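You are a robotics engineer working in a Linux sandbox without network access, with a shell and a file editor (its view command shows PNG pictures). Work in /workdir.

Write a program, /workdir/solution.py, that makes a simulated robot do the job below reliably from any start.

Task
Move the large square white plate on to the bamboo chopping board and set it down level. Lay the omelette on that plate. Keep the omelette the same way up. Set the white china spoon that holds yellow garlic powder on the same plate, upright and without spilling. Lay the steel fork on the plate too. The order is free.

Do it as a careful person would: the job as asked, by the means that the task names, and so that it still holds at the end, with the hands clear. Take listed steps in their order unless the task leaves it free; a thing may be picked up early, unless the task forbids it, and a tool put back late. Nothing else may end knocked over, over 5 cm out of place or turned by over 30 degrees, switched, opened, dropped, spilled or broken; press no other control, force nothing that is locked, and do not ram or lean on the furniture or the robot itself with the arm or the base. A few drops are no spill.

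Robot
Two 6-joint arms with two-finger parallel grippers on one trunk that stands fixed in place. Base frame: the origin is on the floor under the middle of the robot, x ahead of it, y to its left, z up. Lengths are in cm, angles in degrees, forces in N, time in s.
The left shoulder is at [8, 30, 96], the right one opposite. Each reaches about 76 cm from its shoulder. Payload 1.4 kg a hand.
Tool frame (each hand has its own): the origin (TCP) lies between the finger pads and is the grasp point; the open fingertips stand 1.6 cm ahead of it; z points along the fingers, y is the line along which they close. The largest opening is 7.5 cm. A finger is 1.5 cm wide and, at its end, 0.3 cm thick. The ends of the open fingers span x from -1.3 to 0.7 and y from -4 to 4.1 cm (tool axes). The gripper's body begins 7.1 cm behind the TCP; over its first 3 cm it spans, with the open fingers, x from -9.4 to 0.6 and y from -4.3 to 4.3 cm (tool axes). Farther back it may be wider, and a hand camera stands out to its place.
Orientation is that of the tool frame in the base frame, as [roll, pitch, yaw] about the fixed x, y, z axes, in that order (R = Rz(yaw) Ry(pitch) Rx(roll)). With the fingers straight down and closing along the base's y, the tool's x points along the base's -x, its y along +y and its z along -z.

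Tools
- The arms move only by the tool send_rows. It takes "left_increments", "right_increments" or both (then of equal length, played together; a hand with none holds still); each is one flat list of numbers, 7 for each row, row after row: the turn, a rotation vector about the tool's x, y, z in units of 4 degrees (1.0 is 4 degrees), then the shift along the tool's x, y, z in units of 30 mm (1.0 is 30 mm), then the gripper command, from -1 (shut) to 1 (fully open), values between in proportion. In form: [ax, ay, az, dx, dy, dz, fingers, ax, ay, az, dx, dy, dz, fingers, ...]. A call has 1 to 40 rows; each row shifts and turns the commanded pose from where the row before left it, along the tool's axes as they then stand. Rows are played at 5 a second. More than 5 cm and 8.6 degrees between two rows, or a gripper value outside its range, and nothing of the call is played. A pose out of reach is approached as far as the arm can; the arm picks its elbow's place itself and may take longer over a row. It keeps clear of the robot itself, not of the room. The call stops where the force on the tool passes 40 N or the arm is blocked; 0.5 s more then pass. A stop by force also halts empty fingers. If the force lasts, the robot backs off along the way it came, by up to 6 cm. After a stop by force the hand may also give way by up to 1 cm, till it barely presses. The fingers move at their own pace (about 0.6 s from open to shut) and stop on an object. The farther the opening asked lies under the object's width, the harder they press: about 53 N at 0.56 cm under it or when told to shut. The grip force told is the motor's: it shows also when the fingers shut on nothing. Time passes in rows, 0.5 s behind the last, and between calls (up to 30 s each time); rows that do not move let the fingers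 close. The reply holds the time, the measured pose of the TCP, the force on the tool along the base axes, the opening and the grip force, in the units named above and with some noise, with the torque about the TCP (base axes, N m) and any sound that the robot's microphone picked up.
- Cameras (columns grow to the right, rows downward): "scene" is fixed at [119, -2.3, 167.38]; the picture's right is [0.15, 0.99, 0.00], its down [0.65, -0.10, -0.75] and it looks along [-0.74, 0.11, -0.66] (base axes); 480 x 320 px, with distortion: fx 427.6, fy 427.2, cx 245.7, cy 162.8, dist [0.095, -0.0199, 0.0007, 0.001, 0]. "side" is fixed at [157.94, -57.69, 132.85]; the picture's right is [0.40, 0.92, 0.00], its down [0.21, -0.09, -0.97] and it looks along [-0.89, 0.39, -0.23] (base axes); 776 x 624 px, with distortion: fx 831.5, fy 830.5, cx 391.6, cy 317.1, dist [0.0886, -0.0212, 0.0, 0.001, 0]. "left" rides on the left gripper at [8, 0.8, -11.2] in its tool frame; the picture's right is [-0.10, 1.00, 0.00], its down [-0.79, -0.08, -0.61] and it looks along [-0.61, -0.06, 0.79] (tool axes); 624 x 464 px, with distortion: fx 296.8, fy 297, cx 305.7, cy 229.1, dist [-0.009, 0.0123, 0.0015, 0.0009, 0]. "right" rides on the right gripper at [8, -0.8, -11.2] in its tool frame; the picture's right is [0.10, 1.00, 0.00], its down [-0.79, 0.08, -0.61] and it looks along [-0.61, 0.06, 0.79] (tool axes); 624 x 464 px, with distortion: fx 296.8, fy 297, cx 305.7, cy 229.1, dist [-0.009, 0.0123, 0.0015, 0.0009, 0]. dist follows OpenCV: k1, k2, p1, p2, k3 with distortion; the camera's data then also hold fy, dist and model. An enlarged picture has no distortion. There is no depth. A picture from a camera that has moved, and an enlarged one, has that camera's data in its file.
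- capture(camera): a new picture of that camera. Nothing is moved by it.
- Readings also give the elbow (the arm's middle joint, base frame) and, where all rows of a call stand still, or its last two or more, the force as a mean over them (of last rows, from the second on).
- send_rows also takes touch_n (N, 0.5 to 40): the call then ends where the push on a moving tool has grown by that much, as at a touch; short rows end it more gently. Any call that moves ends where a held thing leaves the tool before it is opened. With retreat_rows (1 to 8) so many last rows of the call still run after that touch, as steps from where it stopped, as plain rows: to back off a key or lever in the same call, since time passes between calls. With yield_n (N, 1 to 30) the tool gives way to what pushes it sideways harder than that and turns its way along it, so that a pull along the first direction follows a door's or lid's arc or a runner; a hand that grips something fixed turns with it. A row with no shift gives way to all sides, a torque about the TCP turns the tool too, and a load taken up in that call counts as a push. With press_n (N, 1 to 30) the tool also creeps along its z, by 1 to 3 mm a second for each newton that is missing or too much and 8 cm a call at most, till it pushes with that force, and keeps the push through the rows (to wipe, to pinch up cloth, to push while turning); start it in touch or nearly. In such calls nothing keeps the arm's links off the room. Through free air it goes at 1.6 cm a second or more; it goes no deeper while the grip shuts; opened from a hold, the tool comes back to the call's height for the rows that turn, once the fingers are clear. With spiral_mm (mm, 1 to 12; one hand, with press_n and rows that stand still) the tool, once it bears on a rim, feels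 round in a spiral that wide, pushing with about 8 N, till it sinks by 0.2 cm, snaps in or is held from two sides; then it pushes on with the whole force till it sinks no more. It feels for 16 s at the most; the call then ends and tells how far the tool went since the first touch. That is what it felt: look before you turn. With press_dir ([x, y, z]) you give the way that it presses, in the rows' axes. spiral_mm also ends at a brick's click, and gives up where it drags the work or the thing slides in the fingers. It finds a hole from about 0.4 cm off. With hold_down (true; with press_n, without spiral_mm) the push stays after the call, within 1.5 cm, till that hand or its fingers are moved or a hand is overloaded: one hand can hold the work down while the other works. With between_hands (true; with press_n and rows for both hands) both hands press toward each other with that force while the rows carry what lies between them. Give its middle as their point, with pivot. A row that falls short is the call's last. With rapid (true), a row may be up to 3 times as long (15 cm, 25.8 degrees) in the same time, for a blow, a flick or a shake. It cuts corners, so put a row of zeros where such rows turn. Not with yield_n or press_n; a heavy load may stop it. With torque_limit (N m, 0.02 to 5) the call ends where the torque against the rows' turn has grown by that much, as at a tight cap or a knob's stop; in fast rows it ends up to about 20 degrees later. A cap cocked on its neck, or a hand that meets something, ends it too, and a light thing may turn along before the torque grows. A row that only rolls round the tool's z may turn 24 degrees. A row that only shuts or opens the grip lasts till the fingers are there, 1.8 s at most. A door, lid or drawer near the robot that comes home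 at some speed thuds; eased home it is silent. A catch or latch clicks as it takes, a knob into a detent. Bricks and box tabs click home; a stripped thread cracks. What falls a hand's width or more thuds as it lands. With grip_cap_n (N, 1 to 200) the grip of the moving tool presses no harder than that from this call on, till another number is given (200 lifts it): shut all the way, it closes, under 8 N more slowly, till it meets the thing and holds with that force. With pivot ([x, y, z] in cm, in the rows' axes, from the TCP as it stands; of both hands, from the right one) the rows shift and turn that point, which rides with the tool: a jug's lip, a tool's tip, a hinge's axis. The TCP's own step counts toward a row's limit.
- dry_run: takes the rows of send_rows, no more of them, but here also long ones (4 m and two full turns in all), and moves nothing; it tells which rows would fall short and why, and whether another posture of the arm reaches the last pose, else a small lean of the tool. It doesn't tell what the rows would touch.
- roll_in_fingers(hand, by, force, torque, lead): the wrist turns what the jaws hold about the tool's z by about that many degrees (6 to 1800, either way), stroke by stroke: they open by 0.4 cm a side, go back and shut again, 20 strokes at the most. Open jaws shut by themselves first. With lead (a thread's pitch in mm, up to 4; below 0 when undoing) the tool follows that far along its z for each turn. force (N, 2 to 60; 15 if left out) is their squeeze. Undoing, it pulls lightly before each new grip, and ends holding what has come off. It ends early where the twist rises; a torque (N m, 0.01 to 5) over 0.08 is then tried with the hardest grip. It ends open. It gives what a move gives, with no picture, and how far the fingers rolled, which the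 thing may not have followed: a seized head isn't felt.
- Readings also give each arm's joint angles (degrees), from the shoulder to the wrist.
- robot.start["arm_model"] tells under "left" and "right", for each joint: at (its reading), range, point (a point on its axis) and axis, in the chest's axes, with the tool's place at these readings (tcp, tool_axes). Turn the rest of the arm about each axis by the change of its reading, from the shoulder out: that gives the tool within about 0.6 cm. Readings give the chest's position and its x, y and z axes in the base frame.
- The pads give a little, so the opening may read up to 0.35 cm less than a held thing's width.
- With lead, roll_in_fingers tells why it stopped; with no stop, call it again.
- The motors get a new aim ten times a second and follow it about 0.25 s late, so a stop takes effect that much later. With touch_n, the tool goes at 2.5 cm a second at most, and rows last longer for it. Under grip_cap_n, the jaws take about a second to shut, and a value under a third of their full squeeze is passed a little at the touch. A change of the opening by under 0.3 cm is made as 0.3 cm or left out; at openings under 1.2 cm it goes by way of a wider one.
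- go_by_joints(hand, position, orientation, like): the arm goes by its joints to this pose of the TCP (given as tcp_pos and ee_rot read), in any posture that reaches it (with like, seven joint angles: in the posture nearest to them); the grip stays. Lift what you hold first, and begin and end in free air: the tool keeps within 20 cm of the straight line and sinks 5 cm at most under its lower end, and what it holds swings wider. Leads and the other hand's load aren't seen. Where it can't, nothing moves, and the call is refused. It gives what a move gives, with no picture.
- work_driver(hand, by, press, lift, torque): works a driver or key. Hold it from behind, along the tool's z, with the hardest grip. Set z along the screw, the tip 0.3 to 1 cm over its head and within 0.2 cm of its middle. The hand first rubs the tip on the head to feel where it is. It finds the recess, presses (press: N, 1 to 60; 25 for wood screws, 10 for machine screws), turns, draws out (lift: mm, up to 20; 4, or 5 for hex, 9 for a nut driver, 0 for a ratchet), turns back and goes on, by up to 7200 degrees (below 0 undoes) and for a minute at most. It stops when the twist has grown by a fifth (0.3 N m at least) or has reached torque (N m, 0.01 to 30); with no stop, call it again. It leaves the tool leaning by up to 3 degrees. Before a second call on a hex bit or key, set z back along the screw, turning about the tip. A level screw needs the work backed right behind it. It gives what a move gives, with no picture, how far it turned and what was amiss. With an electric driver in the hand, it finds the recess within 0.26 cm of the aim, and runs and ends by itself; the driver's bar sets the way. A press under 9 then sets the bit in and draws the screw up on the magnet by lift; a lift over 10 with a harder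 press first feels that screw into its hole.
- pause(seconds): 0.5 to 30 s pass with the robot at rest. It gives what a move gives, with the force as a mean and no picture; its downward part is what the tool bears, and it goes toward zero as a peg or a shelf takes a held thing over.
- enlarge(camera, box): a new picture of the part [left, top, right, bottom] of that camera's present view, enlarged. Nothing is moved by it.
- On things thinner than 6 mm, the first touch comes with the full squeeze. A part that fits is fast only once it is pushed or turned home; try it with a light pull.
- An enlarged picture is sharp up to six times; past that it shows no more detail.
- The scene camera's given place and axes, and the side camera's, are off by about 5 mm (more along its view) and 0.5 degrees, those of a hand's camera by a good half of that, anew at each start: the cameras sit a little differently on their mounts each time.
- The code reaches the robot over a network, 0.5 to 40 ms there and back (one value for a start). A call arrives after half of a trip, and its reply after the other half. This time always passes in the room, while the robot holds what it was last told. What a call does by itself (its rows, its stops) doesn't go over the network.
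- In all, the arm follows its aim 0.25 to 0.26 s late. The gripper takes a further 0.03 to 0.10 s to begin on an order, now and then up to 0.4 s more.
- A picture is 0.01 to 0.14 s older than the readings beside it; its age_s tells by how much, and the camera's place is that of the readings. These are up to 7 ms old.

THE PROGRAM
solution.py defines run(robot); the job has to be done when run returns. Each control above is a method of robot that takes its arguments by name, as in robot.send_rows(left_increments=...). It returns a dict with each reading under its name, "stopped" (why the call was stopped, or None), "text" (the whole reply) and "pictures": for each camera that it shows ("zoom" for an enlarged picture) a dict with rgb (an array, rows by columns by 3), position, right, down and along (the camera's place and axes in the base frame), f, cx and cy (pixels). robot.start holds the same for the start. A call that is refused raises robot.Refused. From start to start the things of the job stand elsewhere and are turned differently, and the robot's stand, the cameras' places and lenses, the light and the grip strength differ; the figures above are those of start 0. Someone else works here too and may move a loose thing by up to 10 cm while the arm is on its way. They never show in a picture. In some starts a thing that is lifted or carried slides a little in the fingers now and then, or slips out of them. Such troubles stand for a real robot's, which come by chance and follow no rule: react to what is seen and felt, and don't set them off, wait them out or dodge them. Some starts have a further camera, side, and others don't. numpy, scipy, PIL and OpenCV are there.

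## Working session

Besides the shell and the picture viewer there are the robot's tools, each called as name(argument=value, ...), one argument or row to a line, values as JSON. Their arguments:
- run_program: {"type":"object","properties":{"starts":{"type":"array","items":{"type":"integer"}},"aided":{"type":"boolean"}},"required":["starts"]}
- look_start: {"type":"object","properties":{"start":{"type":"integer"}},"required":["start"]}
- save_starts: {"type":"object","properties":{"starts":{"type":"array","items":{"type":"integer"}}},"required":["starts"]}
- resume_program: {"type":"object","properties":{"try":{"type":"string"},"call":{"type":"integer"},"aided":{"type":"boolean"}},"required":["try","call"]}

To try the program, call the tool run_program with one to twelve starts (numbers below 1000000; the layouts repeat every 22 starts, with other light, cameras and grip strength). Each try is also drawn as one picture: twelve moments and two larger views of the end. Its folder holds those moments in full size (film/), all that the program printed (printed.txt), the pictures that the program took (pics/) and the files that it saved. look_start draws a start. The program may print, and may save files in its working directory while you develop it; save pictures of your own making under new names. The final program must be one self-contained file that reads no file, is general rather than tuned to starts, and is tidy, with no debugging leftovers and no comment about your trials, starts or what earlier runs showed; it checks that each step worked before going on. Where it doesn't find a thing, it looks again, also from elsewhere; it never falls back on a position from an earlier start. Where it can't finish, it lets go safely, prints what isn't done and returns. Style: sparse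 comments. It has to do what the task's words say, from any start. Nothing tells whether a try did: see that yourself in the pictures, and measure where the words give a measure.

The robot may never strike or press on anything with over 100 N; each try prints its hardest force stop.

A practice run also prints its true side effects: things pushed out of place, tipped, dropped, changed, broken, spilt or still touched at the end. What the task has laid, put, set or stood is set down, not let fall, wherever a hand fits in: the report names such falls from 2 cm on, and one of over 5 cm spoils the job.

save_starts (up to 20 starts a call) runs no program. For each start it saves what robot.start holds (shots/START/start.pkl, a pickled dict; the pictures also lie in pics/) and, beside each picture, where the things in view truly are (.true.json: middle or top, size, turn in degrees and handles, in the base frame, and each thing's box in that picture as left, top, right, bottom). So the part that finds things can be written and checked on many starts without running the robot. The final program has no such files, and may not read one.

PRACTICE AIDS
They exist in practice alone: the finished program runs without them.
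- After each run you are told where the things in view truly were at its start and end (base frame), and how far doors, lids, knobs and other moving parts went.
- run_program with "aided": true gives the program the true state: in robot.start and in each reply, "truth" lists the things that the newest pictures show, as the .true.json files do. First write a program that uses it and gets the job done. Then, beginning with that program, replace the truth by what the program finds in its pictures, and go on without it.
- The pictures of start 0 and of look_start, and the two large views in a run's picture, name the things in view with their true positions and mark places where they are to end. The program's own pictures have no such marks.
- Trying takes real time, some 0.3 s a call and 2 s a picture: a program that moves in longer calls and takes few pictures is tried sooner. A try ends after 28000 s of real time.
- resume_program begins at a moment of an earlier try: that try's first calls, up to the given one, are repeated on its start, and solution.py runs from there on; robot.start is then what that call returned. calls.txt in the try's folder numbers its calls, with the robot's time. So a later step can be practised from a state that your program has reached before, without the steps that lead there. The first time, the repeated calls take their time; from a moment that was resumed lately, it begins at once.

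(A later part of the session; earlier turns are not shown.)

```bash
cd /workdir; cat src/e_room.py
```

```text
# ---------------------------------------------------------------- what stands where

AREA = np.array([30.0, -50.0]), np.array([72.0, 65.0])
SUPPORTS = "scale", "board", "plate"


class Room(dict):
    """The things' poses by name."""

    def only(self, *names):
        return Room({name: pose for name, pose in self.items() if name in names})

    def without(self, *names):
        return self.only(*(set(self) - set(names)))

    def reliefs(self, x, y):
        """For each thing, the distance from its outline and the height of its top."""
        for name, pose in self.items():
            u, v, _ = np.moveaxis(flat_pose(*pose.p, pose.yaw).local(np.stack([x, y, 0 * x], -1)), -1, 0)
            yield SHAPES[name].distance(u, v), plane(pose)(x, y) + SHAPES[name].top(u, v)

    def height(self, x, y, margin=0.0):
        tops = [top * (distance < margin) for distance, top in self.reliefs(x, y)]
        return np.max([level(COUNTER)(x, y)] + tops, 0)

    def grounds(self, name):
        """The heights that the thing may be standing on: it can also lie under the plate's rim."""
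        if name not in GRIPS:
            return (level(COUNTER + SCALE_HEIGHT * (name == "plate")),)
        over, under, (x0, y0, _) = self.only("board", "plate").height, self.only("board").height, self["plate"].p
        return over, lambda x, y: np.where(np.hypot(x - x0, y - y0) < PLATE_FOOT + 1, over(x, y), under(x, y))

    def headroom(self, points, margin=0.0):
        """How far each set of points can sink."""
        return gaps(points, lambda x, y: self.height(x, y, margin)).min(-1)

    def clearance(self, points):
        """How near each set of points comes to a thing."""
        x, y, z = np.moveaxis(points, -1, 0)
        return np.min([level(9.0)(x, y)] + [np.maximum(d, z - top) for d, top in self.reliefs(x, y)], 0).min(-1)

    def body(self, name):
        shape = SHAPES[name]
        top = np.c_[shape.feet[:, :2] * 1.05, shape.top(*shape.feet[:, :2].T) + 0.2]
        return self[name].carry(np.vstack([shape.feet, top]))

    def is_laid(self, name):
        """Whether the plate stands flat on the board, or a thing lies well on the plate."""
        if name not in self or "plate" not in self:
            return False
        if name == "plate":
            return board_distance(*self["board"].local(self["plate"].p)[:2]) < -PLATE_FOOT - 0.5
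        feet = SHAPES[name].feet
        feet = self[name].carry(feet[feet[:, 2] < 0.3])
        return (np.hypot(*self["plate"].local(self[name].p)[:2]) < GRIPS[name].leeway
                and plate_distance(*self["plate"].local(feet).T[:2]).max() < 0)

    def way_across(self, points, start, end, height, pace):
        """Level poses that keep the points that high over everything between two places."""
        swing = wrap(end.yaw - start.yaw)
        length = max(np.linalg.norm(end.p - start.p), abs(swing) / 4, 1.0)
        t = np.r_[0, eased(int(1.5 * length / pace) + 2)]
        x, y, _ = (start.p + t[:, None] * (end.p - start.p)).T
        need = height - self.headroom(flat_pose(x, y, 0, start.yaw + t * swing).carry(points), 2.5)
        z = (need - 0.8 * length * np.abs(t[:, None] - t)).max(1)
        return flat_pose(x, y, z, start.yaw + t * swing)


# ---------------------------------------------------------------- choosing holds and places

# Where along it and how askew a thing may be taken, its height and width there, how much deeper to go after a miss,
# the fingers' opening before and on it, their force, how far its ends droop, its place on the plate, and how far
# from the middle it may end.
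Grip = namedtuple("Grip", "stations skews height width deeper opening shut force droop slot leeway")
GRIPS = {"omelette": Grip((-1.2, 0, 1.2), range(-20, 21, 10), 1.2, 5.7, 0.4, 7.5, 3.9, 6, 2.6, (0, -4.5), 7.5),
         "fork": Grip((-6.5, -4.5, -3, -1.5, -0.5, 1, 2.5), (-10, 0, 10), 0.95, 0.8, 0.15, 3.0, 0, 30, 0, (0, 0.5), 9.0),
         "spoon": Grip((0,), range(-40, 41, 10), 1.3, 4.1, 0.1, 6.0, 0, 15, 0, (0.5, 4.5), 6.5)}
PINCH = np.array([-0.05, 0.0, 0.7])
TIP_GAP, RELEASE = 0.2, 0.9
RIM_OPENING, RIM_PINCH, RIM_DEPTH = 1.7, np.array([-0.9, 0.0, 0.0]), 1.4
PLATE_WEIGHT, PLATE_LIFT = 5.5, 1.9

# The hold is the tool's pose in the thing's frame, the place the thing's pose at the end.
Plan = namedtuple("Plan", "merit arm opening hold place")


def hover(pose):
    return backed(pose, 3.0, 3.0)


def hand_points(opening):
    return np.vstack(hand_parts(opening))


def enough(value, least, plenty):
    """Nought when there is plenty, -1 at the least that will do, and hopeless below it."""
    return np.where(value < least, -np.inf, -(np.maximum(plenty - value, 0) / (plenty - least)) ** 2)


def ease_of_reach(arm, *stacks):
    return enough(np.min([arm.room(poses) for poses in stacks], 0), 2.5, 14)


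def board_views(room, arm):
    """Hand poses that show the board well, each as unlike the others as can be."""
    board, plate = room["board"], room["plate"]
    x, y, z, heading, lean, roll = np.hstack([
        combinations(np.arange(24, 53, 4), board.p[1] + np.arange(-30, 31, 6), (101, 104, 108),
                     np.arange(-100, 101, 20), *manner)
        for manner in (((0, 15, 30), (0,)), ((60, 75), (-90, 90)))])
    poses = Pose(np.c_[x, y, z], tool_axes(heading, lean) @ rot("z", roll))
    poses = poses.pick(arm.room(poses) > 12)
    hand = poses.carry(np.vstack([PALM[::3], CAMERA[::3]]))
    poses = poses.pick((hand[..., 2].min(1) > COUNTER + 10) & (hand[..., 0].min(1) > 17))
    eyes = poses @ arm.mount
    edge = BOARD_OUTLINE[0][::4]
    marks = board.carry(np.c_[edge, np.full(len(edge), 0.5)])
    seen = eyes.inverse().carry(marks)
    u, v = np.moveaxis(seen[..., :2] / np.maximum(seen[..., 2:], 0.1), -1, 0)
    rays = eyes.p[:, None] - marks
    worth = ((np.abs(u) < 0.92) & (v > -0.66) & (v < 0.2) & ((v < -0.1) | (np.abs(np.abs(u) - 0.45) > 0.2))
             & ~behind_plate(plate, marks, eyes.p[:, None], 1.5)
             & (rays[..., 2] > 0.25 * np.linalg.norm(rays, axis=2))).mean(1)
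    good = worth > 0.75 * worth.max()
    poses, worth = poses.pick(good), worth[good]
    q = arm.rough_motors(poses) * [1.5, 1, 1, 1, 1, 0.5]
    chosen = [worth.argmax()]
    while True:
        yield poses.pick(chosen[-1])
        chosen.append((np.linalg.norm(q[:, None] - q[chosen], axis=2).min(1) * worth).argmax())


def rim_holds():
    side, aside, slant, flip = combinations((0, 90, 180, 270), (-12, 0, 12), range(-45, 46, 15), (-1, 1))
    out = rot("z", side + aside)[..., 0]
    radii = np.arange(10, 15, 0.02)
    edge = radii[np.abs(plate_distance(*(out[:, :2].T[..., None] * radii))).argmin(1)]
    x, y, _ = (out * (edge - RIM_DEPTH)[:, None]).T

    def middle(x, y):
        return (plate_top(x, y) + plate_bottom(x, y)) / 2

    normal = np.c_[middle(x - 0.5, y) - middle(x + 0.5, y), middle(x, y - 0.5) - middle(x, y + 0.5), 0 * x + 1]
    normal /= np.linalg.norm(normal, axis=1, keepdims=True)
    across = np.cross(out, normal)
    across /= np.linalg.norm(across, axis=1, keepdims=True)
    R = np.stack([across, normal, np.cross(across, normal)], -1)
    R = np.where((R[..., 2] * out).sum(1)[:, None, None] > 0, R @ rot("y", 180), R) @ rot("y", slant) @ rot("z", 90 - 90 * flip)
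    return Pose(np.c_[x, y, middle(x, y)] - R @ RIM_PINCH, R), -0.5 * (slant / 45) ** 2 - 0.1 * np.abs(aside) / 12


def plate_plans(room, arm):
    """Ways to pinch the plate's rim and set it on the board, the best first."""
    def merit(tools, room):
        parts = [backed(tools, back).carry(part) for back in (0, 2, 4.5) for part in hand_parts(RIM_OPENING)]
        fingers = np.min([room.without("plate").headroom(p, 0.5) for k, p in enumerate(parts) if k % 5 < 2], 0)
        body = np.min([room.headroom(p, 1.0) for k, p in enumerate(parts) if k % 5 >= 2], 0)
        return (enough(fingers, 0.1, 0.7) + enough(body, 0.5, 1.5)
                + ease_of_reach(arm, tools, backed(tools, 4.5), backed(tools, 0, 3), backed(tools, 4.5, 6)))

    plate, board = room["plate"], room["board"]
    away = (plate.p - board.p) * [1, 1, 0]
    middle = board.p + 1.2 * away / np.linalg.norm(away) + BOARD_HEIGHT * UP
    holds, taking = rim_holds()
    taking = taking + merit(plate @ holds, room)
    holds, taking = holds.pick(np.isfinite(taking)), taking[np.isfinite(taking)]
    plans = []
    for swing in range(-45, 46, 15) if len(taking) else ():
        place = flat_pose(*middle, plate.yaw + swing)
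        total = taking + merit(place @ holds, Room(room, plate=place)) - 0.3 * abs(swing) / 45
        plans += [Plan(total[k], arm, RIM_OPENING, holds.pick(k), place) for k in np.flatnonzero(np.isfinite(total))]
    return sorted(plans, key=lambda plan: -plan.merit)


def top_holds(room, arm, name, opening):
    """The best ways to take a thing from above, as plans without a place."""
    grip, shape, thing = GRIPS[name], SHAPES[name], room[name]
    station, skew, flip, lean, bank = combinations(grip.stations, grip.skews, (0, 180), range(0, 46, 5),
                                                   (-26, -16, -8, 0, 8, 16, 26))
    R = tool_axes(skew + flip, lean, bank)
    tools = thing @ Pose(np.c_[station, 0 * skew, 0 * skew] - R @ PINCH, R)
    ground = room.only(*SUPPORTS) if thing.p[2] > COUNTER + 0.1 else Room()
    fingers = np.vstack(finger_points(opening))
    rise = np.maximum(TIP_GAP - ground.headroom(tools.carry(fingers), 0.2),
                      -0.6 - thing.local(tools.carry(fingers))[..., 2].min(1))
    tools = tools.shifted(rise[:, None] * UP)
    tips = np.max([thing.local(tools.carry(f))[..., 2].min(1) for f in finger_points(grip.width)], 0)
    merit = (ease_of_reach(arm, tools, hover(tools), backed(tools, 0, 3 + grip.droop))
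             + 1.5 * enough(np.minimum(shape.top(station, 0 * station), grip.height) - tips, 0.15, 0.8)
             - 0.8 * (skew / max(grip.skews)) ** 2 - 0.3 * (lean / 45) ** 2 - 0.02 * np.abs(bank)
             - 4 * (station / shape.size) ** 2 - 0.6 * (grip.opening - opening))
    tools, merit = tools.pick(np.isfinite(merit)), merit[np.isfinite(merit)]
    merit = (merit + 3 * enough(room.without(name, *ground).clearance(tools.carry(fingers)), -0.25, 0.8)
             + 2 * enough(room.clearance(tools.carry(np.vstack([PALM, MOTOR, CAMERA]))), 0.5, 1.3))
    return [Plan(merit[k], arm, opening, thing.inverse() @ tools.pick(k), None)
            for k in np.argsort(-merit)[:30] if np.isfinite(merit[k])]


def best_place(room, arm, name, hold):
    """Where on the plate the thing goes best, held like this: side by side, pointing away from the arm."""
    grip, shape, plate = GRIPS[name], SHAPES[name], room["plate"]
    bearing = np.degrees(np.arctan2(*(plate.p - MOUNT["left"])[1::-1]))
    ahead, aside, swing = combinations((-1, 0, 1), np.arange(-grip.leeway + 1, grip.leeway - 0.9, 0.5), range(-30, 31, 10))
    flip = 180 * (hold.R[0, 0] > 0)
    places = flat_pose(*plate.p, bearing) @ flat_pose(ahead + grip.slot[0] * (-1 if flip else 1), aside, 0, swing + flip)
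    dish, others = room.only("plate"), room.without(name, *SUPPORTS)
    places = places.shifted(-dish.headroom(places.carry(shape.feet))[:, None] * UP)
    fingers = hold.carry(np.vstack(finger_points(grip.width + RELEASE)))
    body = hold.carry(np.vstack([PALM, MOTOR, CAMERA]))
    drop = np.maximum(0.05 - dish.headroom(places.carry(fingers)), 0)
    places = places.shifted(drop[:, None] * UP)
    tools, feet = places @ hold, places.carry(shape.feet)
    overhang = plate_distance(*np.moveaxis(plate.local(feet), -1, 0)[:2]).max(1)
    merit = (ease_of_reach(arm, tools, hover(tools), backed(tools, 0, 3.5 + grip.droop)) + enough(-drop, -1.0, 0)
             + 1.5 * enough(others.clearance(places.carry(fingers)), 0.0, 0.6)
             + 1.5 * enough(others.clearance(feet * [1, 1, 0]), 0.15, 1.0)
             + enough(room.without(name).clearance(places.carry(body)), 0.4, 1.2) + enough(-overhang, -1.5, 0.3)
             - 0.1 * np.abs(ahead) - 0.4 * np.abs(aside - grip.slot[1]) - 0.8 * (swing / 30) ** 2)
    return merit.max(), places.pick(merit.argmax())


def laying_plan(room, arm, name):
    grip, best = GRIPS[name], None
    plans = top_holds(room, arm, name, grip.opening) + top_holds(room, arm, name, grip.width + RELEASE)
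    for plan in sorted(plans, key=lambda plan: -plan.merit):
        if best and plan.merit < best.merit:
            break
        more, place = best_place(room, arm, name, plan.hold)
        if np.isfinite(more) and (best is None or plan.merit + more > best.merit):
            best = plan._replace(merit=plan.merit + more, place=place)
    return best
```

```bash
cd /workdir; cat src/a_geom.py src/b_shapes.py
```

```text
"""Moves the plate on to the chopping board and lays omelette, garlic spoon and fork on it.

Lengths are in cm and angles in degrees. The board is the measure of everything: the scene
camera finds it, and each arm is calibrated on it with its own camera.
"""
import contextlib
import itertools
from collections import Counter, namedtuple

import cv2
import numpy as np
from scipy import ndimage
from scipy.optimize import least_squares
from scipy.spatial.transform import Rotation


class Trouble(Exception):
    """A step did not work."""


# ---------------------------------------------------------------- geometry

UP = np.array([0.0, 0.0, 1.0])


class Pose(namedtuple("Pose", "p R")):
    """A place and its axes, or a stack of them."""

    def carry(self, points):
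        return points @ np.swapaxes(self.R, -1, -2) + (self.p if self.p.ndim == 1 else self.p[:, None])

    def local(self, points):
        return (points - self.p) @ self.R

    def __matmul__(self, other):
        return Pose(self.p + (self.R @ other.p[..., None])[..., 0], self.R @ other.R)

    def inverse(self):
        back = np.swapaxes(self.R, -1, -2)
        return Pose(-(back @ self.p[..., None])[..., 0], back)

    def shifted(self, by):
        return Pose(self.p + by, self.R)

    def pick(self, index):
        return Pose(self.p[index], self.R[index])

    @property
    def yaw(self):
        return np.degrees(np.arctan2(self.R[..., 1, 0], self.R[..., 0, 0]))

    def turned_like(self, other, period):
        """The same, for a thing that looks alike every period degrees."""
        return Pose(self.p, self.R @ rot("z", period * round((other.yaw - self.yaw) / period)))


def rot(axis, degrees):
    a = np.radians(np.asarray(degrees, float))
    i = "xyz".index(axis)
    j, k = (i + 1) % 3, (i + 2) % 3
    m = np.zeros(a.shape + (3, 3))
    m[..., i, i] = 1
    m[..., j, j] = m[..., k, k] = np.cos(a)
    m[..., k, j], m[..., j, k] = np.sin(a), -np.sin(a)
    return m


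def turn(vector):
    return Rotation.from_rotvec(vector, degrees=True).as_matrix()


def turn_of(matrix):
    return Rotation.from_matrix(matrix).as_rotvec(degrees=True)


def flat_pose(x, y, z, yaw):
    return Pose(np.stack(np.broadcast_arrays(x, y, z), -1).astype(float), rot("z", yaw))


def wrap(angle, period=360):
    return (angle + period / 2) % period - period / 2


def combinations(*values):
    return np.array(list(itertools.product(*values)), float).T


def tool_axes(heading, lean, bank=0.0):
    """Fingers down, leant towards the heading, and banked about it."""
    return rot("z", heading) @ rot("x", bank) @ rot("y", 180 - np.asarray(lean, float))


# ---------------------------------------------------------------- the arms' build

MOUNT = {"left": np.array([6.0, 30.0, 96.0]), "right": np.array([6.0, -30.0, 96.0])}
LINKS = np.array([26.4, 25.22, 7.4])
SHOULDER, ELBOW_SET = 2.0, 13.76
WRIST_TO_TCP = np.array([4.4, 0.0, 16.62])
JOINT_RANGE = np.array([[-140, 140], [-88, 118], [20, 175], [-88, 88], [-88, 88], [-118, 118]])
FULL_OPENING = 7.5
TIP = np.array([0.0, 0.0, 1.6])


def skeleton(hand, q):
    """Shoulder, elbow and the two wrist joints."""
    a = np.radians(np.cumsum([q[1], q[2] - ELBOW_SET, q[3] + ELBOW_SET]))
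    steps = np.vstack([[SHOULDER, 0, 0], LINKS[:, None] * np.c_[np.sin(a), 0 * a, np.cos(a)]])
    return MOUNT[hand] + np.cumsum(steps, 0) @ rot("z", q[0]).T


def forward(hand, q):
    R = rot("z", q[0]) @ rot("y", q[1] + q[2] + q[3]) @ rot("x", q[4]) @ rot("z", q[5])
    return Pose(skeleton(hand, q)[-1] + R @ WRIST_TO_TCP, R)


def joints(hand, pose):
    w = pose.p - pose.R @ WRIST_TO_TCP - MOUNT[hand]
    swing = np.degrees(np.arctan2(w[..., 1], w[..., 0]))
    m = rot("z", -swing) @ pose.R
    pitch = np.arctan2(m[..., 0, 2], m[..., 2, 2]) % (2 * np.pi)
    upper, fore, wrist = LINKS
    r = np.hypot(w[..., 0], w[..., 1]) - SHOULDER - wrist * np.sin(pitch)
    z = w[..., 2] - wrist * np.cos(pitch)
    bend = np.arccos(np.clip((r * r + z * z - upper ** 2 - fore ** 2) / (2 * upper * fore), -1, 1))
    shoulder = np.degrees(np.arctan2(r, z) - np.arctan2(fore * np.sin(bend), upper + fore * np.cos(bend)))
    elbow = np.degrees(bend) + ELBOW_SET
    side = -np.degrees(np.arcsin(np.clip(m[..., 1, 2], -1, 1)))
    roll = np.degrees(np.arctan2(m[..., 1, 0], m[..., 1, 1]))
    return np.stack([swing, shoulder, elbow, np.degrees(pitch) - shoulder - elbow, side, roll], -1)


def slack(q):
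    return np.minimum(q - JOINT_RANGE[:, 0], JOINT_RANGE[:, 1] - q).min(-1)


def finger_points(opening):
    """Points on the two fingers, in the tool frame."""
    sections = [(1.6, -0.6, 0.28), (0.8, -1.3, 0.4), (0, -2.0, 0.52), (-0.8, -2.7, 0.65), (-1.6, -3.4, 0.8),
                (-3, -4.7, 1.35), (-4.5, -6.2, 2.0), (-6, -9.4, 2.5), (-7.5, -9.4, 2.5)]
    one = np.array([(x, opening / 2 + y, z) for z, back, thick in sections
                    for x in np.linspace(back, 0.65, 4) for y in (0, thick)])
    return [one, one * [1, -1, 1]]


def box_points(x, y, z):
    return combinations(x, y, z).T


PALM = box_points(np.linspace(-9.4, 0.6, 5), np.linspace(-4.3, 4.3, 5), (-7.1, -10.1))
MOTOR = box_points((-7.3, -4.4, -1.5), (-2.9, 0, 2.9), (-10, -15, -20))
CAMERA = box_points((-1.3, 1.3), (-2, 0, 2), (-1.3, 1.3)) @ rot("y", 37.6) + [8.7, 0, -12.2]


def hand_parts(opening):
    return finger_points(opening) + [PALM, MOTOR, CAMERA]


# ---------------------------------------------------------------- the things' shapes
# Each has its origin on what it stands on, and x along its length.

COUNTER = 90.0
BOARD_HALF, BOARD_CORNER, BOARD_HEIGHT, BOARD_BEVEL = np.array([14.9, 10.6]), 1.3, 1.75, 0.25
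SCALE_REACH, SCALE_HEIGHT = 13.5, 1.8
PLATE_HALF, PLATE_CORNER, PLATE_HEIGHT, PLATE_FOOT = 12.35, 9.8, 2.6, 7.2
FORK_X = [-9.75, -9.0, -7.5, 0.0, 1.6, 2.8, 4.2, 5.6, 6.5, 8.0, 9.75]
FORK_Z = [0.3, 0.15, 0.2, 0.95, 1.1, 0.95, 0.4, 0.1, 0.25, 0.95, 2.15]
FORK_HALF = [0.45, 0.65, 0.63, 0.38, 0.35, 0.5, 1.1, 1.25, 1.25, 1.15, 1.0]
SPOON_BOWL, SPOON_POWDER = np.array([2.65, 2.05]), np.array([2.15, 1.62])
HANDLE_X = [-6.3, -5.9, -4.3, -3.2, -2.3]
HANDLE_Z = [2.85, 2.65, 2.15, 1.7, 1.4]
HANDLE_HALF = [0.3, 0.65, 0.65, 0.8, 1.1]
OMELETTE_HALF = np.array([5.8, 2.9])


def board_distance(x, y):
    d = np.stack([np.abs(x), np.abs(y)], -1) - BOARD_HALF + BOARD_CORNER
    return np.linalg.norm(np.maximum(d, 0), axis=-1) + np.minimum(d.max(-1), 0) - BOARD_CORNER


def plate_distance(x, y):
    bulge = PLATE_HALF - PLATE_CORNER
    radius = (PLATE_CORNER ** 2 + bulge ** 2) / (2 * bulge)
    far, near = np.maximum(np.abs(x), np.abs(y)), np.minimum(np.abs(x), np.abs(y))
    return np.hypot(far + radius - PLATE_HALF, near) - radius


def plate_profile(radii, heights, edge):
    """Round as far as the last radius, and from there straight to the edge."""
    def height(x, y):
        rim = np.maximum(np.hypot(x, y) - radii[-1], 0)
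        share = rim / (rim + np.maximum(-plate_distance(x, y), 1e-6))
        return np.interp(np.hypot(x, y), radii, heights) + (edge - heights[-1]) * share

    return height


plate_top = plate_profile([6.4, 8.4], [1.0, 1.75], PLATE_HEIGHT)
plate_bottom = plate_profile([PLATE_FOOT, 7.4, 8.7], [0, 0.7, 1.42], 2.25)


def scale_distance(x, y):
    return np.maximum(np.abs(x), np.abs(y)) - SCALE_REACH


def oval_distance(x, y, half):
    k = np.hypot(x / half[0], y / half[1]) + 1e-6
    return (k - 1) * k / (np.hypot(x / half[0] ** 2, y / half[1] ** 2) + 1e-6 / half[1])


def strip_distance(x, y, stations, half):
    return np.maximum(np.abs(y) - np.interp(x, stations, half), np.maximum(stations[0] - x, x - stations[-1]))


def omelette_distance(x, y):
    a, b = OMELETTE_HALF
    radius = (a * a + b * b) / (2 * b)
    return (np.hypot(x, np.abs(y) + radius - b) - radius + oval_distance(x, y, OMELETTE_HALF)) / 2


def spoon_distance(x, y):
    return np.minimum(oval_distance(x, y, SPOON_BOWL), strip_distance(x, y, HANDLE_X, HANDLE_HALF))


def fork_distance(x, y):
    return strip_distance(x, y, FORK_X, FORK_HALF)


def outline(distance, step):
    """Evenly spaced points round a shape, anticlockwise, and their outward normals."""
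    axis = np.arange(-16, 16, 0.05)
    inside = (distance(*np.meshgrid(axis, axis)) < 0).astype(np.uint8)
    line = axis[cv2.findContours(inside, cv2.RETR_EXTERNAL, cv2.CHAIN_APPROX_NONE)[0][0][::-1, 0]]
    way = np.r_[0, np.cumsum(np.linalg.norm(np.diff(line, axis=0), axis=1))]
    points = line[np.searchsorted(way, np.arange(0, way[-1], step))]
    normals = np.stack([distance(*(points + d).T) - distance(*(points - d).T) for d in np.eye(2) * 0.05], 1)
    normals /= np.linalg.norm(normals, axis=1, keepdims=True)
    return points - normals * distance(*points.T)[:, None], normals


def patch(distance, height, feature, weight, low, high, step, along=np.isfinite):
    """Marks where the distance from the shape lies between low and high."""
    axis = np.arange(-round(18 / step), round(18 / step) + 1) * step
    x, y = combinations(axis, axis)
    keep = (distance(x, y) > low) & (distance(x, y) < high) & along(x)
    return [(a, b, float(height(a, b)), feature, weight / keep.sum()) for a, b in zip(x[keep], y[keep])]


def contour(distance, height, weight, step, along=np.isfinite):
    """Marks along the outline; their feature is the direction across the edge."""
    marks = [(x, y, float(height(x, y)), np.degrees(np.arctan2(n[1], n[0])))
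             for (x, y), n in zip(*outline(distance, step)) if along(x)]
    return [mark + (weight / len(marks),) for mark in marks]


def underside(distance, bottom, step):
    axis = np.arange(-round(18 / step), round(18 / step) + 1) * step
    x, y = combinations(axis, axis)
    x, y = np.vstack([outline(distance, step)[0], np.c_[x, y][distance(x, y) < 0]]).T
    return np.c_[x, y, bottom(x, y)]


def level(z):
    return lambda x, y: np.full(np.shape(x), z)


def spoon_top(x, y):
    return np.interp(x, HANDLE_X, HANDLE_Z)


def spoon_bottom(x, y):
    return np.clip(1.1 + 1.2 * oval_distance(x, y, SPOON_BOWL), 0, spoon_top(x, y) - 0.4)


def fork_top(x, y):
    return np.interp(x, FORK_X, FORK_Z)


def powder_distance(x, y):
    return oval_distance(x, y, SPOON_POWDER)


# A mark is (x, y, z, what is to be seen there, weight); the weights' sizes add up to one.
Shape = namedtuple("Shape", "name distance top feet marks period step stride size sure contrast", defaults=[None] * 6 + [0.05])

SCALE = Shape("scale", scale_distance, level(SCALE_HEIGHT), underside(scale_distance, level(0.0), 6))
BOARD = Shape("board", board_distance, level(BOARD_HEIGHT), underside(board_distance, level(0.0), 6),
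              patch(board_distance, level(1.0), "yellow", 0.15, -20, -3, 3.0)
              + patch(board_distance, level(1.0), "yellow", 0.35, -1.7, 0, 1.5)
              + patch(board_distance, level(1.0), "yellow", -0.5, 0.5, 2.2, 1.5),
              period=180, step=0.6, stride=3, size=18.3, sure=0.65)
PLATE = Shape("plate", plate_distance, plate_top, underside(plate_distance, plate_bottom, 2.3),
              contour(plate_distance, level(PLATE_HEIGHT - 0.15), 1.0, 0.6),
              period=90, step=0.25, stride=3, size=13.9, sure=0.4)
OMELETTE = Shape("omelette", omelette_distance, level(2.3),
                 underside(omelette_distance, lambda x, y: np.maximum(0.6 + 0.6 * omelette_distance(x, y), 0), 1.0),
                 patch(omelette_distance, level(1.2), "yellow", 0.35, -1.0, 0, 0.5)
                 + patch(omelette_distance, level(1.2), "toasted", 0.3, -9, -0.7, 0.8)
                 + patch(omelette_distance, level(1.2), "yellow", -0.35, 0.1, 1.1, 0.5),
                 period=180, step=0.3, stride=4, size=5.8, sure=0.4)
SPOON = Shape("spoon", spoon_distance, spoon_top, underside(spoon_distance, spoon_bottom, 0.8),
              patch(powder_distance, level(1.1), "yellow", 0.25, -9, 0, 0.4)
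              + patch(powder_distance, level(1.1), "toasted", -0.1, -9, -0.5, 0.6)
              + patch(powder_distance, level(1.1), "yellow", -0.25, 0.1, 0.7, 0.4)
              + contour(spoon_distance, spoon_top, 0.15, 0.4, lambda x: x > -2.3)
              + contour(spoon_distance, spoon_top, 0.25, 0.3, lambda x: x <= -2.3),
              period=360, step=0.2, stride=4, size=6.4, sure=0.5)
FORK = Shape("fork", fork_distance, fork_top, underside(fork_distance, lambda x, y: fork_top(x, y) - 0.13, 0.8),
             patch(fork_distance, fork_top, "glinting", 0.15, -9, 0, 0.45, lambda x: x < 6)
             + patch(fork_distance, fork_top, "glinting", 0.18, -9, 0, 0.45, lambda x: x > 6)
             + patch(fork_distance, fork_top, "glinting", -0.07, 0.45, 1.1, 0.6, lambda x: x < 0)
             + patch(fork_distance, fork_top, "glinting", -0.12, 0.4, 1.6, 0.6, lambda x: abs(x) > 10)
             + contour(fork_distance, fork_top, 0.32, 0.5, lambda x: abs(x) < 9.2)
             + contour(fork_distance, fork_top, 0.16, 0.15, lambda x: x < -9.2),
             period=360, step=0.2, stride=2, size=9.8, sure=0.42, contrast=0.2)
SHAPES = {shape.name: shape for shape in (SCALE, BOARD, PLATE, OMELETTE, SPOON, FORK)}
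BOARD_OUTLINE, PLATE_OUTLINE = outline(board_distance, 0.6), outline(plate_distance, 0.6)
```

```bash
cd /workdir; cat src/c_vision.py; cat dev/trace.py dev/tr.sh dev/sum.sh dev/build.py dev/ed.py; ls dev
```

```text
# ---------------------------------------------------------------- seeing

DOUBT = 0.07


def yellowness(rgb):
    warm = np.minimum(rgb[..., 0], rgb[..., 1])
    return (warm - rgb[..., 2]) / (warm + rgb[..., 2] + 20)


def sample(image, pixels):
    pixels = np.clip(pixels, -9, 9999).astype(np.float32)
    return cv2.remap(image, pixels, None, cv2.INTER_LINEAR, borderMode=cv2.BORDER_REPLICATE)


def behind_plate(plate, points, eye, margin):
    points, eye = plate.local(points), plate.local(eye)
    x, y, z = np.moveaxis(points, -1, 0)
    share = (PLATE_HEIGHT - z) / (eye[..., 2] - z)
    covered = plate_distance(x + share * (eye[..., 0] - x), y + share * (eye[..., 1] - y)) < margin
    return covered & (z < np.interp(np.hypot(x, y), (PLATE_FOOT, 13), (0.5, PLATE_HEIGHT - 0.6)))


class View:
    """A picture without distortion, its camera's pose, and where nothing hides the counter."""

    def __init__(self, picture):
        self.f, self.centre = picture["f"], np.array([picture["cx"], picture["cy"]])
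        axes = np.array([picture["right"], picture["down"], picture["along"]]).T
        self.given = self.pose = Pose(np.array(picture["position"], float), turn(turn_of(axes)))
        self.rgb = picture["rgb"].astype(np.float32)
        self.free = np.zeros(self.rgb.shape[:2], np.float32)
        self.free[2:-2, 2:-2] = 1
        if picture.get("dist") is not None:
            lens = [np.array([[self.f, 0, self.centre[0]], [0, fy, self.centre[1]], [0, 0, 1]])
                    for fy in (picture.get("fy", self.f), self.f)]
            pixels = cv2.initUndistortRectifyMap(lens[0], np.array(picture["dist"], float), None, lens[1],
                                                 self.free.shape[::-1], cv2.CV_32FC2)[0]
            self.rgb, self.free = sample(self.rgb, pixels), sample(self.free, pixels)
            self.free[[0, -1]] = self.free[:, [0, -1]] = 0
        self.rgb = cv2.GaussianBlur(self.rgb, (0, 0), 0.6)
        self.grey = self.rgb.mean(2)
        self.yellow = yellowness(self.rgb)
        bright = self.grey >= np.median(self.grey)
        self.cast = np.percentile(self.yellow[bright], 20)
        self.plate = None

    def project(self, points, pose=None):
        seen = (pose or self.pose).local(points)
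        return self.f * seen[..., :2] / np.maximum(seen[..., 2:], 0.3) + self.centre

    def shadow(self, points, margin):
        """The pixels that a convex body covers."""
        mask = np.zeros(self.free.shape, np.uint8)
        points = points[self.pose.local(points)[:, 2] > 0.5]
        if len(points) > 2:
            hull = cv2.convexHull(self.project(points).round().astype(np.int32))
            cv2.fillConvexPoly(mask, hull, 1)
            cv2.polylines(mask, [hull], True, 1, 2 * margin + 1)
        return mask > 0

    def hide(self, bodies, margin=4):
        for points in bodies:
            self.free[self.shadow(points, margin)] = 0

    def sees(self, points):
        free = sample(self.free, self.project(points))
        return free if self.plate is None else free * ~behind_plate(self.plate, points, self.pose.p, 0.0)

    def features(self, points, step, contrast):
        """What the picture shows on a grid of points, from -1 to 1, and how much that counts."""
        pixels = self.project(points)
        stretch = [np.linalg.norm(np.gradient(pixels, axis=a), axis=2) for a in (0, 1)]
        trust = self.sees(points) * np.minimum(np.sqrt(stretch[0] * stretch[1]), 2.0) ** 0.5
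        rgb = cv2.GaussianBlur(sample(self.rgb, pixels), (0, 0), 0.7)
        trust = cv2.erode(trust.astype(np.float32), np.ones((3, 3)))
        yellow = np.clip((yellowness(rgb) - self.cast - 0.07) / 0.04, -1, 1)
        red = (rgb[..., 0] - rgb[..., 1]) / (rgb[..., 0] + rgb[..., 1] + 20)
        blur = lambda a, cm: cv2.GaussianBlur(a, (0, 0), cm / step)
        mottle = blur(np.abs(red - blur(red, 0.5)), 0.4)
        shade = np.log(rgb.mean(2) + 20)
        glint = blur(np.abs(shade - blur(shade, 0.25)), 0.12)
        slope_x, slope_y = np.gradient(shade, step)
        slope = slope_x + 1j * slope_y
        return {"yellow": yellow.astype(np.float32),
                "toasted": np.clip(mottle / 0.008 - 1.5, -1, 1),
                "glinting": np.clip(glint / 0.016, 0, 2) * (yellow < 0) - 1,
                "edge": slope ** 2 / (np.abs(slope) ** 2 + contrast ** 2)}, trust


def photo(robot, camera, box=None):
    """A new view; from a dark camera, the brightened mean of many pictures."""
    def take():
        if box is None:
            return robot.capture(camera=camera)["pictures"][camera]
        return robot.enlarge(camera=camera, box=[int(v) for v in box])["pictures"]["zoom"]

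    picture = take()
    gain = 200 / max(np.percentile(robot.start["pictures"][camera]["rgb"], 90), 2)
    if gain > 2:
        mean = np.mean([take()["rgb"] for _ in range(min(int(gain), 30))], 0)
        picture = dict(picture, rgb=gain * cv2.GaussianBlur(mean, (0, 0), min(gain / 20, 1.2)))
    return View(picture)


def search(shape, views, ground, low, high, step, yaws, count=1):
    """The poses between two corners that best explain the views, and their scores (at most 1)."""
    places, heights, features, weights = zip(*[(m[:2], round(m[2] / shape.step / 1.5), *m[3:]) for m in shape.marks])
    cells = np.rint(np.array(places) @ rot("z", -yaws)[:, :2, :2] / step).astype(int)
    pad = np.abs(cells).max((0, 1)) + int(1 / step)
    x, y = np.meshgrid(*(np.arange(a - n * step, b + (n + 0.5) * step, step) for a, b, n in zip(low, high, pad)),
                       indexing="ij")
    floor = ground(x, y)
    views = [view for view in views if view.sees(np.stack([x, y, floor + 1], -1)[::6, ::6]).any()] or views[:1]
    layers = {}
    for height in set(heights):
        z = np.mean([mark[2] for mark, k in zip(shape.marks, heights) if k == height])
        seen = [view.features(np.stack([x, y, floor + z], -1), step, shape.contrast) for view in views]
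        total = np.maximum(sum(trust for _, trust in seen), 0.3)
        layers[height] = {key: sum(f[key] * trust for f, trust in seen) / total for key in seen[0][0]}
        edge = layers[height]["edge"]
        layers[height]["edge"] = edge.real.astype(np.float32), edge.imag.astype(np.float32)
    x, y, floor = (a[pad[0]:-pad[0], pad[1]:-pad[1]] for a in (x, y, floor))
    scores = np.zeros((len(yaws), *x.shape), np.float32)
    for yaw, score, corners in zip(yaws, scores, cells + pad):
        for (i, j), height, feature, weight in zip(corners, heights, features, weights):
            window = slice(i, i + x.shape[0]), slice(j, j + x.shape[1])
            if isinstance(feature, str):
                cv2.scaleAdd(layers[height][feature][window], weight, score, score)
            else:
                double = np.radians(2 * (feature + yaw))
                for part, share in zip(layers[height]["edge"], (np.cos(double), np.sin(double))):
                    cv2.scaleAdd(part[window], weight * share, score, score)
    for _ in range(count):
        k, i, j = np.unravel_index(scores.argmax(), scores.shape)
        yield flat_pose(x[i, j], y[i, j], floor[i, j], yaws[k]), float(scores[k, i, j])
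        alike = np.abs(wrap(yaws - yaws[k], shape.period)) < 40
        scores[alike[:, None, None] & (np.hypot(x - x[i, j], y - y[i, j]) < shape.size / 2)] = -1


def at_rest(shape, pose, ground):
    """How the shape comes to lie at that place."""
    pitch, roll = combinations(range(-24, 25, 2), range(-12, 13, 4))
    poses = Pose(np.tile(pose.p, (len(pitch), 1)), rot("z", pose.yaw) @ rot("y", pitch) @ rot("x", roll))
    sink = gaps(poses.carry(shape.feet), ground).min(1)
    best = (sink - 0.005 * np.hypot(pitch, roll)).argmax()
    return poses.pick(best).shifted(-sink[best] * UP)


def plane(pose):
    (a, b, c), (x0, y0, z0) = pose.R[:, 2], pose.p
    return lambda x, y: z0 - (a * (x - x0) + b * (y - y0)) / c


def nearby(shape, views, ground, pose, reach, swing, fineness=1):
    """The best resting pose within that reach and swing, and its score."""
    pose, stride = at_rest(shape, pose, ground), shape.stride / fineness
    best, score = next(search(shape, views, plane(pose), pose.p[:2] - reach, pose.p[:2] + reach, shape.step / fineness,
                              pose.yaw + stride * np.arange(-int(swing / stride), int(swing / stride) + 1)))
    return Pose(best.p, pose.R @ rot("z", best.yaw - pose.yaw)), score


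def refine(shape, views, ground, pose, leeway=4):
    """The best pose close by, and the evidence for it: above nought if what is in view matches."""
    pose, score = nearby(shape, views, ground, pose, leeway * shape.step, leeway * shape.stride / 2, 2.5)
    marks = pose.carry(np.array([mark[:3] for mark in shape.marks]))
    seen = np.max([view.sees(marks[None])[0] for view in views], 0)
    return pose, score - shape.sure * (seen @ np.abs([mark[4] for mark in shape.marks]))


def find(shape, views, grounds, low, high, expected=None):
    """The likeliest pose on any of the grounds, and its evidence; the expected one has the benefit of the doubt."""
    found = []
    for ground in grounds:
        for pose, _ in search(shape, views, ground, low, high, shape.step, np.arange(0, shape.period, shape.stride), 6):
            for _ in range(2):
                if at_rest(shape, pose, ground).R[2, 2] < 0.999:
                    pose, _ = nearby(shape, views, ground, pose, 2.5, 14)
            found.append(refine(shape, views, ground, pose))
        if expected is not None:
            pose, evidence = refine(shape, views, ground, expected)
            found.append((pose, evidence + DOUBT))
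        best = max(found, key=lambda match: match[1])
        if best[1] > 0.22:
            break
    return best


def gaps(points, ground):
    return points[..., 2] - ground(points[..., 0], points[..., 1])


def board_silhouette(board, eye):
    """Points on the board's outline as seen from the eye, and the outline's direction there."""
    points, normals = BOARD_OUTLINE
    eye = board.local(eye)
    facing = ((eye[:2] - points) * normals).sum(1)
    rise = eye[2] - BOARD_HEIGHT / 2
    out, up = np.stack([np.full(len(points), rise), -facing]) / np.hypot(rise, facing)
    z = np.where(facing > 0, BOARD_BEVEL, BOARD_HEIGHT - BOARD_BEVEL) + BOARD_BEVEL * up
    return (np.c_[points - normals * BOARD_BEVEL * (1 - out[:, None]), z],
            np.c_[-normals[:, 1], normals[:, 0], 0 * z])


def jacobian(function, x, step=1e-3):
    base = function(x)
    return np.stack([(function(x + step * e) - base) / step for e in np.eye(len(x))], -1)


class Fit:
    """Parameters with a prior, fitted to the board's outline in one picture after another."""

    def __init__(self, mean, spread):
        self.mean, self.spread = np.array(mean, float), np.array(spread, float)
        self.x, self.cov, self.terms = self.mean.copy(), np.diag(self.spread ** 2), []

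    def solve(self, terms, x, scale=1.0):
        def residuals(x):
            miss = np.concatenate([term(x) for term in terms])
            soft = np.sign(miss) * scale * np.sqrt(np.log1p((miss / scale) ** 2))
            return np.r_[soft / 2.5, (x - self.mean) / self.spread]

        result = least_squares(residuals, x, x_scale=self.spread, max_nfev=12, ftol=1e-4)
        return result.x, np.linalg.inv(result.jac.T @ result.jac)

    def add(self, term):
        self.terms.append(term)
        self.x, self.cov = self.solve(self.terms, self.x)

    def add_outline(self, view, poses):
        """poses(x) gives camera and board. Tells whether the outline was seen."""
        def pixels(x, points):
            camera, board = poses(x)
            return view.project(board.carry(points), camera)

        x = self.x
        for reach in (70, 25, 10, 5, 3):
            camera, board = poses(x)
            points, along = board_silhouette(board, camera.p)
            at = pixels(x, points)
            normals = (pixels(x, points + 0.05 * along) - at) @ [[0, 1], [-1, 0]]
            normals /= np.linalg.norm(normals, axis=1, keepdims=True) + 1e-9
            offsets = np.arange(-reach - 1, reach + 1.1, 0.5)
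            lines = at[:, None] + offsets[:, None] * normals[:, None]
            yellow, free = sample(view.yellow, lines), sample(view.free, lines) > 0.99
            free = free[:, :-4] & free[:, 4:]
            drop = (yellow[:, :-4] - yellow[:, 4:]) * free
            offsets = offsets[2:-2]
            if reach > 20:
                x = self.guess(x, lambda x: (pixels(x, points) * normals).sum(1), drop, offsets, reach)
                continue
            rows, peak = np.arange(len(at)), drop.argmax(1).clip(1, len(offsets) - 2)
            before, top, after = (drop[rows, peak + k] for k in (-1, 0, 1))
            found = (top > 0.035) & (top >= np.maximum(before, after)) & free.all(1)
            if found.sum() < 40:
                return False
            shift = offsets[peak] + 0.25 * (before - after) / np.minimum(before - 2 * top + after, -1e-6)
            edge, normals, points = (at + shift[:, None] * normals)[found], normals[found], points[found]

            def term(x, edge=edge, normals=normals, points=points):
                return ((pixels(x, points) - edge) * normals).sum(1)

            x, cov = self.solve(self.terms + [term], x, reach / 3)
        if (np.abs(term(x)) < 1.5).sum() < max(40, 0.65 * free.all(1).sum()):
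            return False
        self.terms.append(term)
        self.x, self.cov = x, cov
        return True

    def guess(self, x, across, drop, offsets, reach):
        """The likely parameters that put most of the outline on edges."""
        trials = np.random.default_rng(0).multivariate_normal(0 * x, self.cov, 6000) * reach / 60
        trials[0] = 0
        shifts = trials @ jacobian(across, x).T
        near = ndimage.gaussian_filter1d(np.clip(drop, 0, 0.1), reach / 6, axis=1)
        index = np.rint((shifts - offsets[0]) * 2).clip(0, len(offsets) - 1).astype(int)
        near[:, [0, -1]] = 0
        return x + trials[near[np.arange(len(near)), index].sum(1).argmax()]
import functools
def fmt(v):
    if isinstance(v,Pose):
        return f"({v.p[0]:.2f} {v.p[1]:.2f} {v.p[2]:.2f} y{v.yaw:.0f})" if v.p.ndim==1 else 'poses'
    if isinstance(v,Shape): return v.name
    if isinstance(v,Arm): return v.hand
    if isinstance(v,Plan): return f"plan m={v.merit:.2f} lean={np.degrees(np.arcsin(-v.hold.R[2,0])):.0f} bank={np.degrees(np.arcsin(v.hold.R[2,1])):.0f} hold={fmt(v.hold)} place={fmt(v.place)}"
    if isinstance(v,float): return f"{v:.2f}"
    if isinstance(v,tuple): return ' '.join(fmt(a) for a in v)
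    if isinstance(v,(str,int,type(None))): return str(v)
    return '.'
DEV={'views':[],'finds':[]}
def traced(owner,name,extra=None):
    f=owner[name] if isinstance(owner,dict) else getattr(owner,name)
    def g(*a,**k):
        try: r=f(*a,**k)
        except Exception as e:
            print(f"#{DEV['robot'].n} {name} {fmt(a)} !! {type(e).__name__} {e}"); raise
        print(f"#{DEV['robot'].n} {name} {fmt(a) if not extra else extra(r,*a,**k)}"+('' if extra or r is None else ' -> '+fmt(r)))
        return r
    if isinstance(owner,dict): owner[name]=g
    else: setattr(owner,name,g)
def miss(arm,goal):
    return f"miss {arm.pose.p-goal.p} {turn_of(arm.pose.R@goal.R.T).round(1)} z={arm.pose.p[2]:.2f} bias {arm.bias} F={arm.reply[arm.hand+'_wrist_force']} o={arm.opening}"
def found(r,shape,views,ground,low,high,expected=None):
    T=DEV['robot'].truth; s=''
    ids=[]
    for v in views:
        if not hasattr(v,'id'): v.id=len(DEV['views']); DEV['views'].append(dump_view(v))
        ids.append(v.id)
    t=None
    if T:
        P=truth_poses(list(T.values())); job=DEV['job']
        if 'board' in job.room and 'G' not in DEV and shape.name!='board' and len(job.room)>2:
            G=job.room['board']@P['board'].inverse()
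            DEV['G']=G if abs(wrap(G.yaw))<90 else job.room['board']@flat_pose(0,0,0,180)@P['board'].inverse()
        if shape.name in P:
            t=DEV.get('G',flat_pose(0,0,0,0))@P[shape.name]; s=f" off {r[0].p-t.p} {wrap(r[0].yaw-t.yaw,shape.period):.0f}"
    DEV['finds'].append(dict(name=shape.name,ids=ids,low=low,high=high,pose=tuple(r[0]),score=r[1],truth=t and tuple(t),expected=expected and tuple(expected),held=bool(DEV['job'].hold),room={k:tuple(v) for k,v in DEV['job'].room.items()},n=DEV['robot'].n))
    return f"{shape.name} {len(views)}v {fmt(r[0])} score {r[1]:.2f}{s}"
traced(globals(),'find',found)
for n in ('laying_plan',): traced(globals(),n)
for n in ('move_plate','plate_plan','lay','seek','survey','let_go','look_round','next_thing','close_in','board_is_there','follow_plate'): traced(Job,n)
traced(Arm,'lower',lambda r,a,g:miss(a,g))
traced(Job,'aim',lambda r,j,n,h:fmt(j.room[n]))
traced(Job,'look_at_hold',lambda r,j,v:fmt(j.hold))
traced(Job,'calibrate',lambda r,job,a:f"{a.hand} {a.errors.x} {[round(float(np.median(np.abs(f(a.errors.x)))),2) for f in a.errors.terms]} t={a.reply['time']}")
traced(Job,'travel',lambda r,job,a,g,*x:miss(a,g))
traced(Arm,'glide',lambda r,a,g,*x,**k:miss(a,g))
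traced(Arm,'settle',lambda r,a,g,*x,**k:miss(a,g))
traced(Arm,'grip',lambda r,a,*x,**k:f"{x} o={a.opening} f={a.reply[a.hand+'_grasp_force']} z={a.pose.p[2]:.2f}")
_init=Job.__init__
def init(self,robot): DEV['job']=self; _init(self,robot)
Job.__init__=init
_run=globals().get('run') or (lambda robot: Job(robot).work())
def run(robot):
    DEV['robot']=robot=Logged(robot); t=time.time()
    try:
        with open('trace.txt','w',buffering=1) as f, contextlib.redirect_stdout(f): _run(robot)
    finally:
        L=open('trace.txt').read().split('\n')
        print('\n'.join(l[:110] for l in L if ('!!' in l and 'close_in' not in l) or l.startswith(('Not done','   #')))[-250:])
        robot.save(); pickle.dump({k:DEV[k] for k in ('views','finds')},open('views.pkl','wb')); print('real',round(time.time()-t))
#!/bin/bash
# tr.sh RUN FROM TO [grep -v pattern]
awk -v a=$2 -v b=$3 '{ if (match($0,/#[0-9]+/)) { n=substr($0,RSTART+1,RLENGTH-1)+0 } if (n>=a && n<=b) print }' /workdir/runs/$1/trace.txt | grep -v "board_is_there\|look_round\|${4:-zzzz}" | sed -E 's/ bias \[[^]]*\]//; s/ +/ /g; s/china garlic //; s/square dinner //' | cut -c1-${W:-135}
#!/bin/bash
for r in /workdir/runs/$1; do echo "== $(basename $r) $(tail -1 $r/printed.txt)"; grep -h "!!\|^Not done" $r/trace.txt | grep -v "Stopped left\|close_in\|glide\|lower\|settle" | sed -E 's/ +/ /g; s/; the commanded.*//; s/, None//g' | cut -c1-100 | awk '{k=$0; sub(/^#[0-9]+/,"",k)} k!=p{print} {p=k}'; done
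import glob,sys
src=''.join(open(f).read() for f in sorted(glob.glob('/workdir/src/[a-z]_*.py')))
for f in sys.argv[1:]: src+='\n\n'+open(f).read()
open('/workdir/solution.py','w').write(src)
def sub(path, old, new, count=1):
    s=open(path).read(); assert s.count(old)>=1, (path, old); open(path,'w').write(s.replace(old,new,count))
def between(path, a, b, new):
    s=open(path).read(); i=s.index(a); j=s.index(b,i) if b else len(s); open(path,'w').write(s[:i]+new+s[j:])
a,b,c,d,e,f=['/workdir/src/'+n+'.py' for n in ('a_geom','b_shapes','c_vision','d_arm','e_room','f_job')]
all.pkl
all2.pkl
arm0.py
b1.py
build.py
cams.py
chk.py
ed.py
ev.py
ev2.py
exp1.py
exp2.py
exp3.py
exp4.py
exp5.py
fk1.py
fk2.py
fk3.py
inject.py
kin.py
lag.py
lib.py
mkcfg.py
mont.py
p1.py
p2.py
pics.py
rect.py
show.py
slide.py
sum.sh
summ.py
t1.py
tp.py
tr.sh
trace.py
truecam.py
v1.py
v10.py
v11.py
v12.py
v13.py
v14.py
v2.py
v3.py
v4.py
v5.py
v6.py
v7.py
v8.py
v9.py
vis0.py
```

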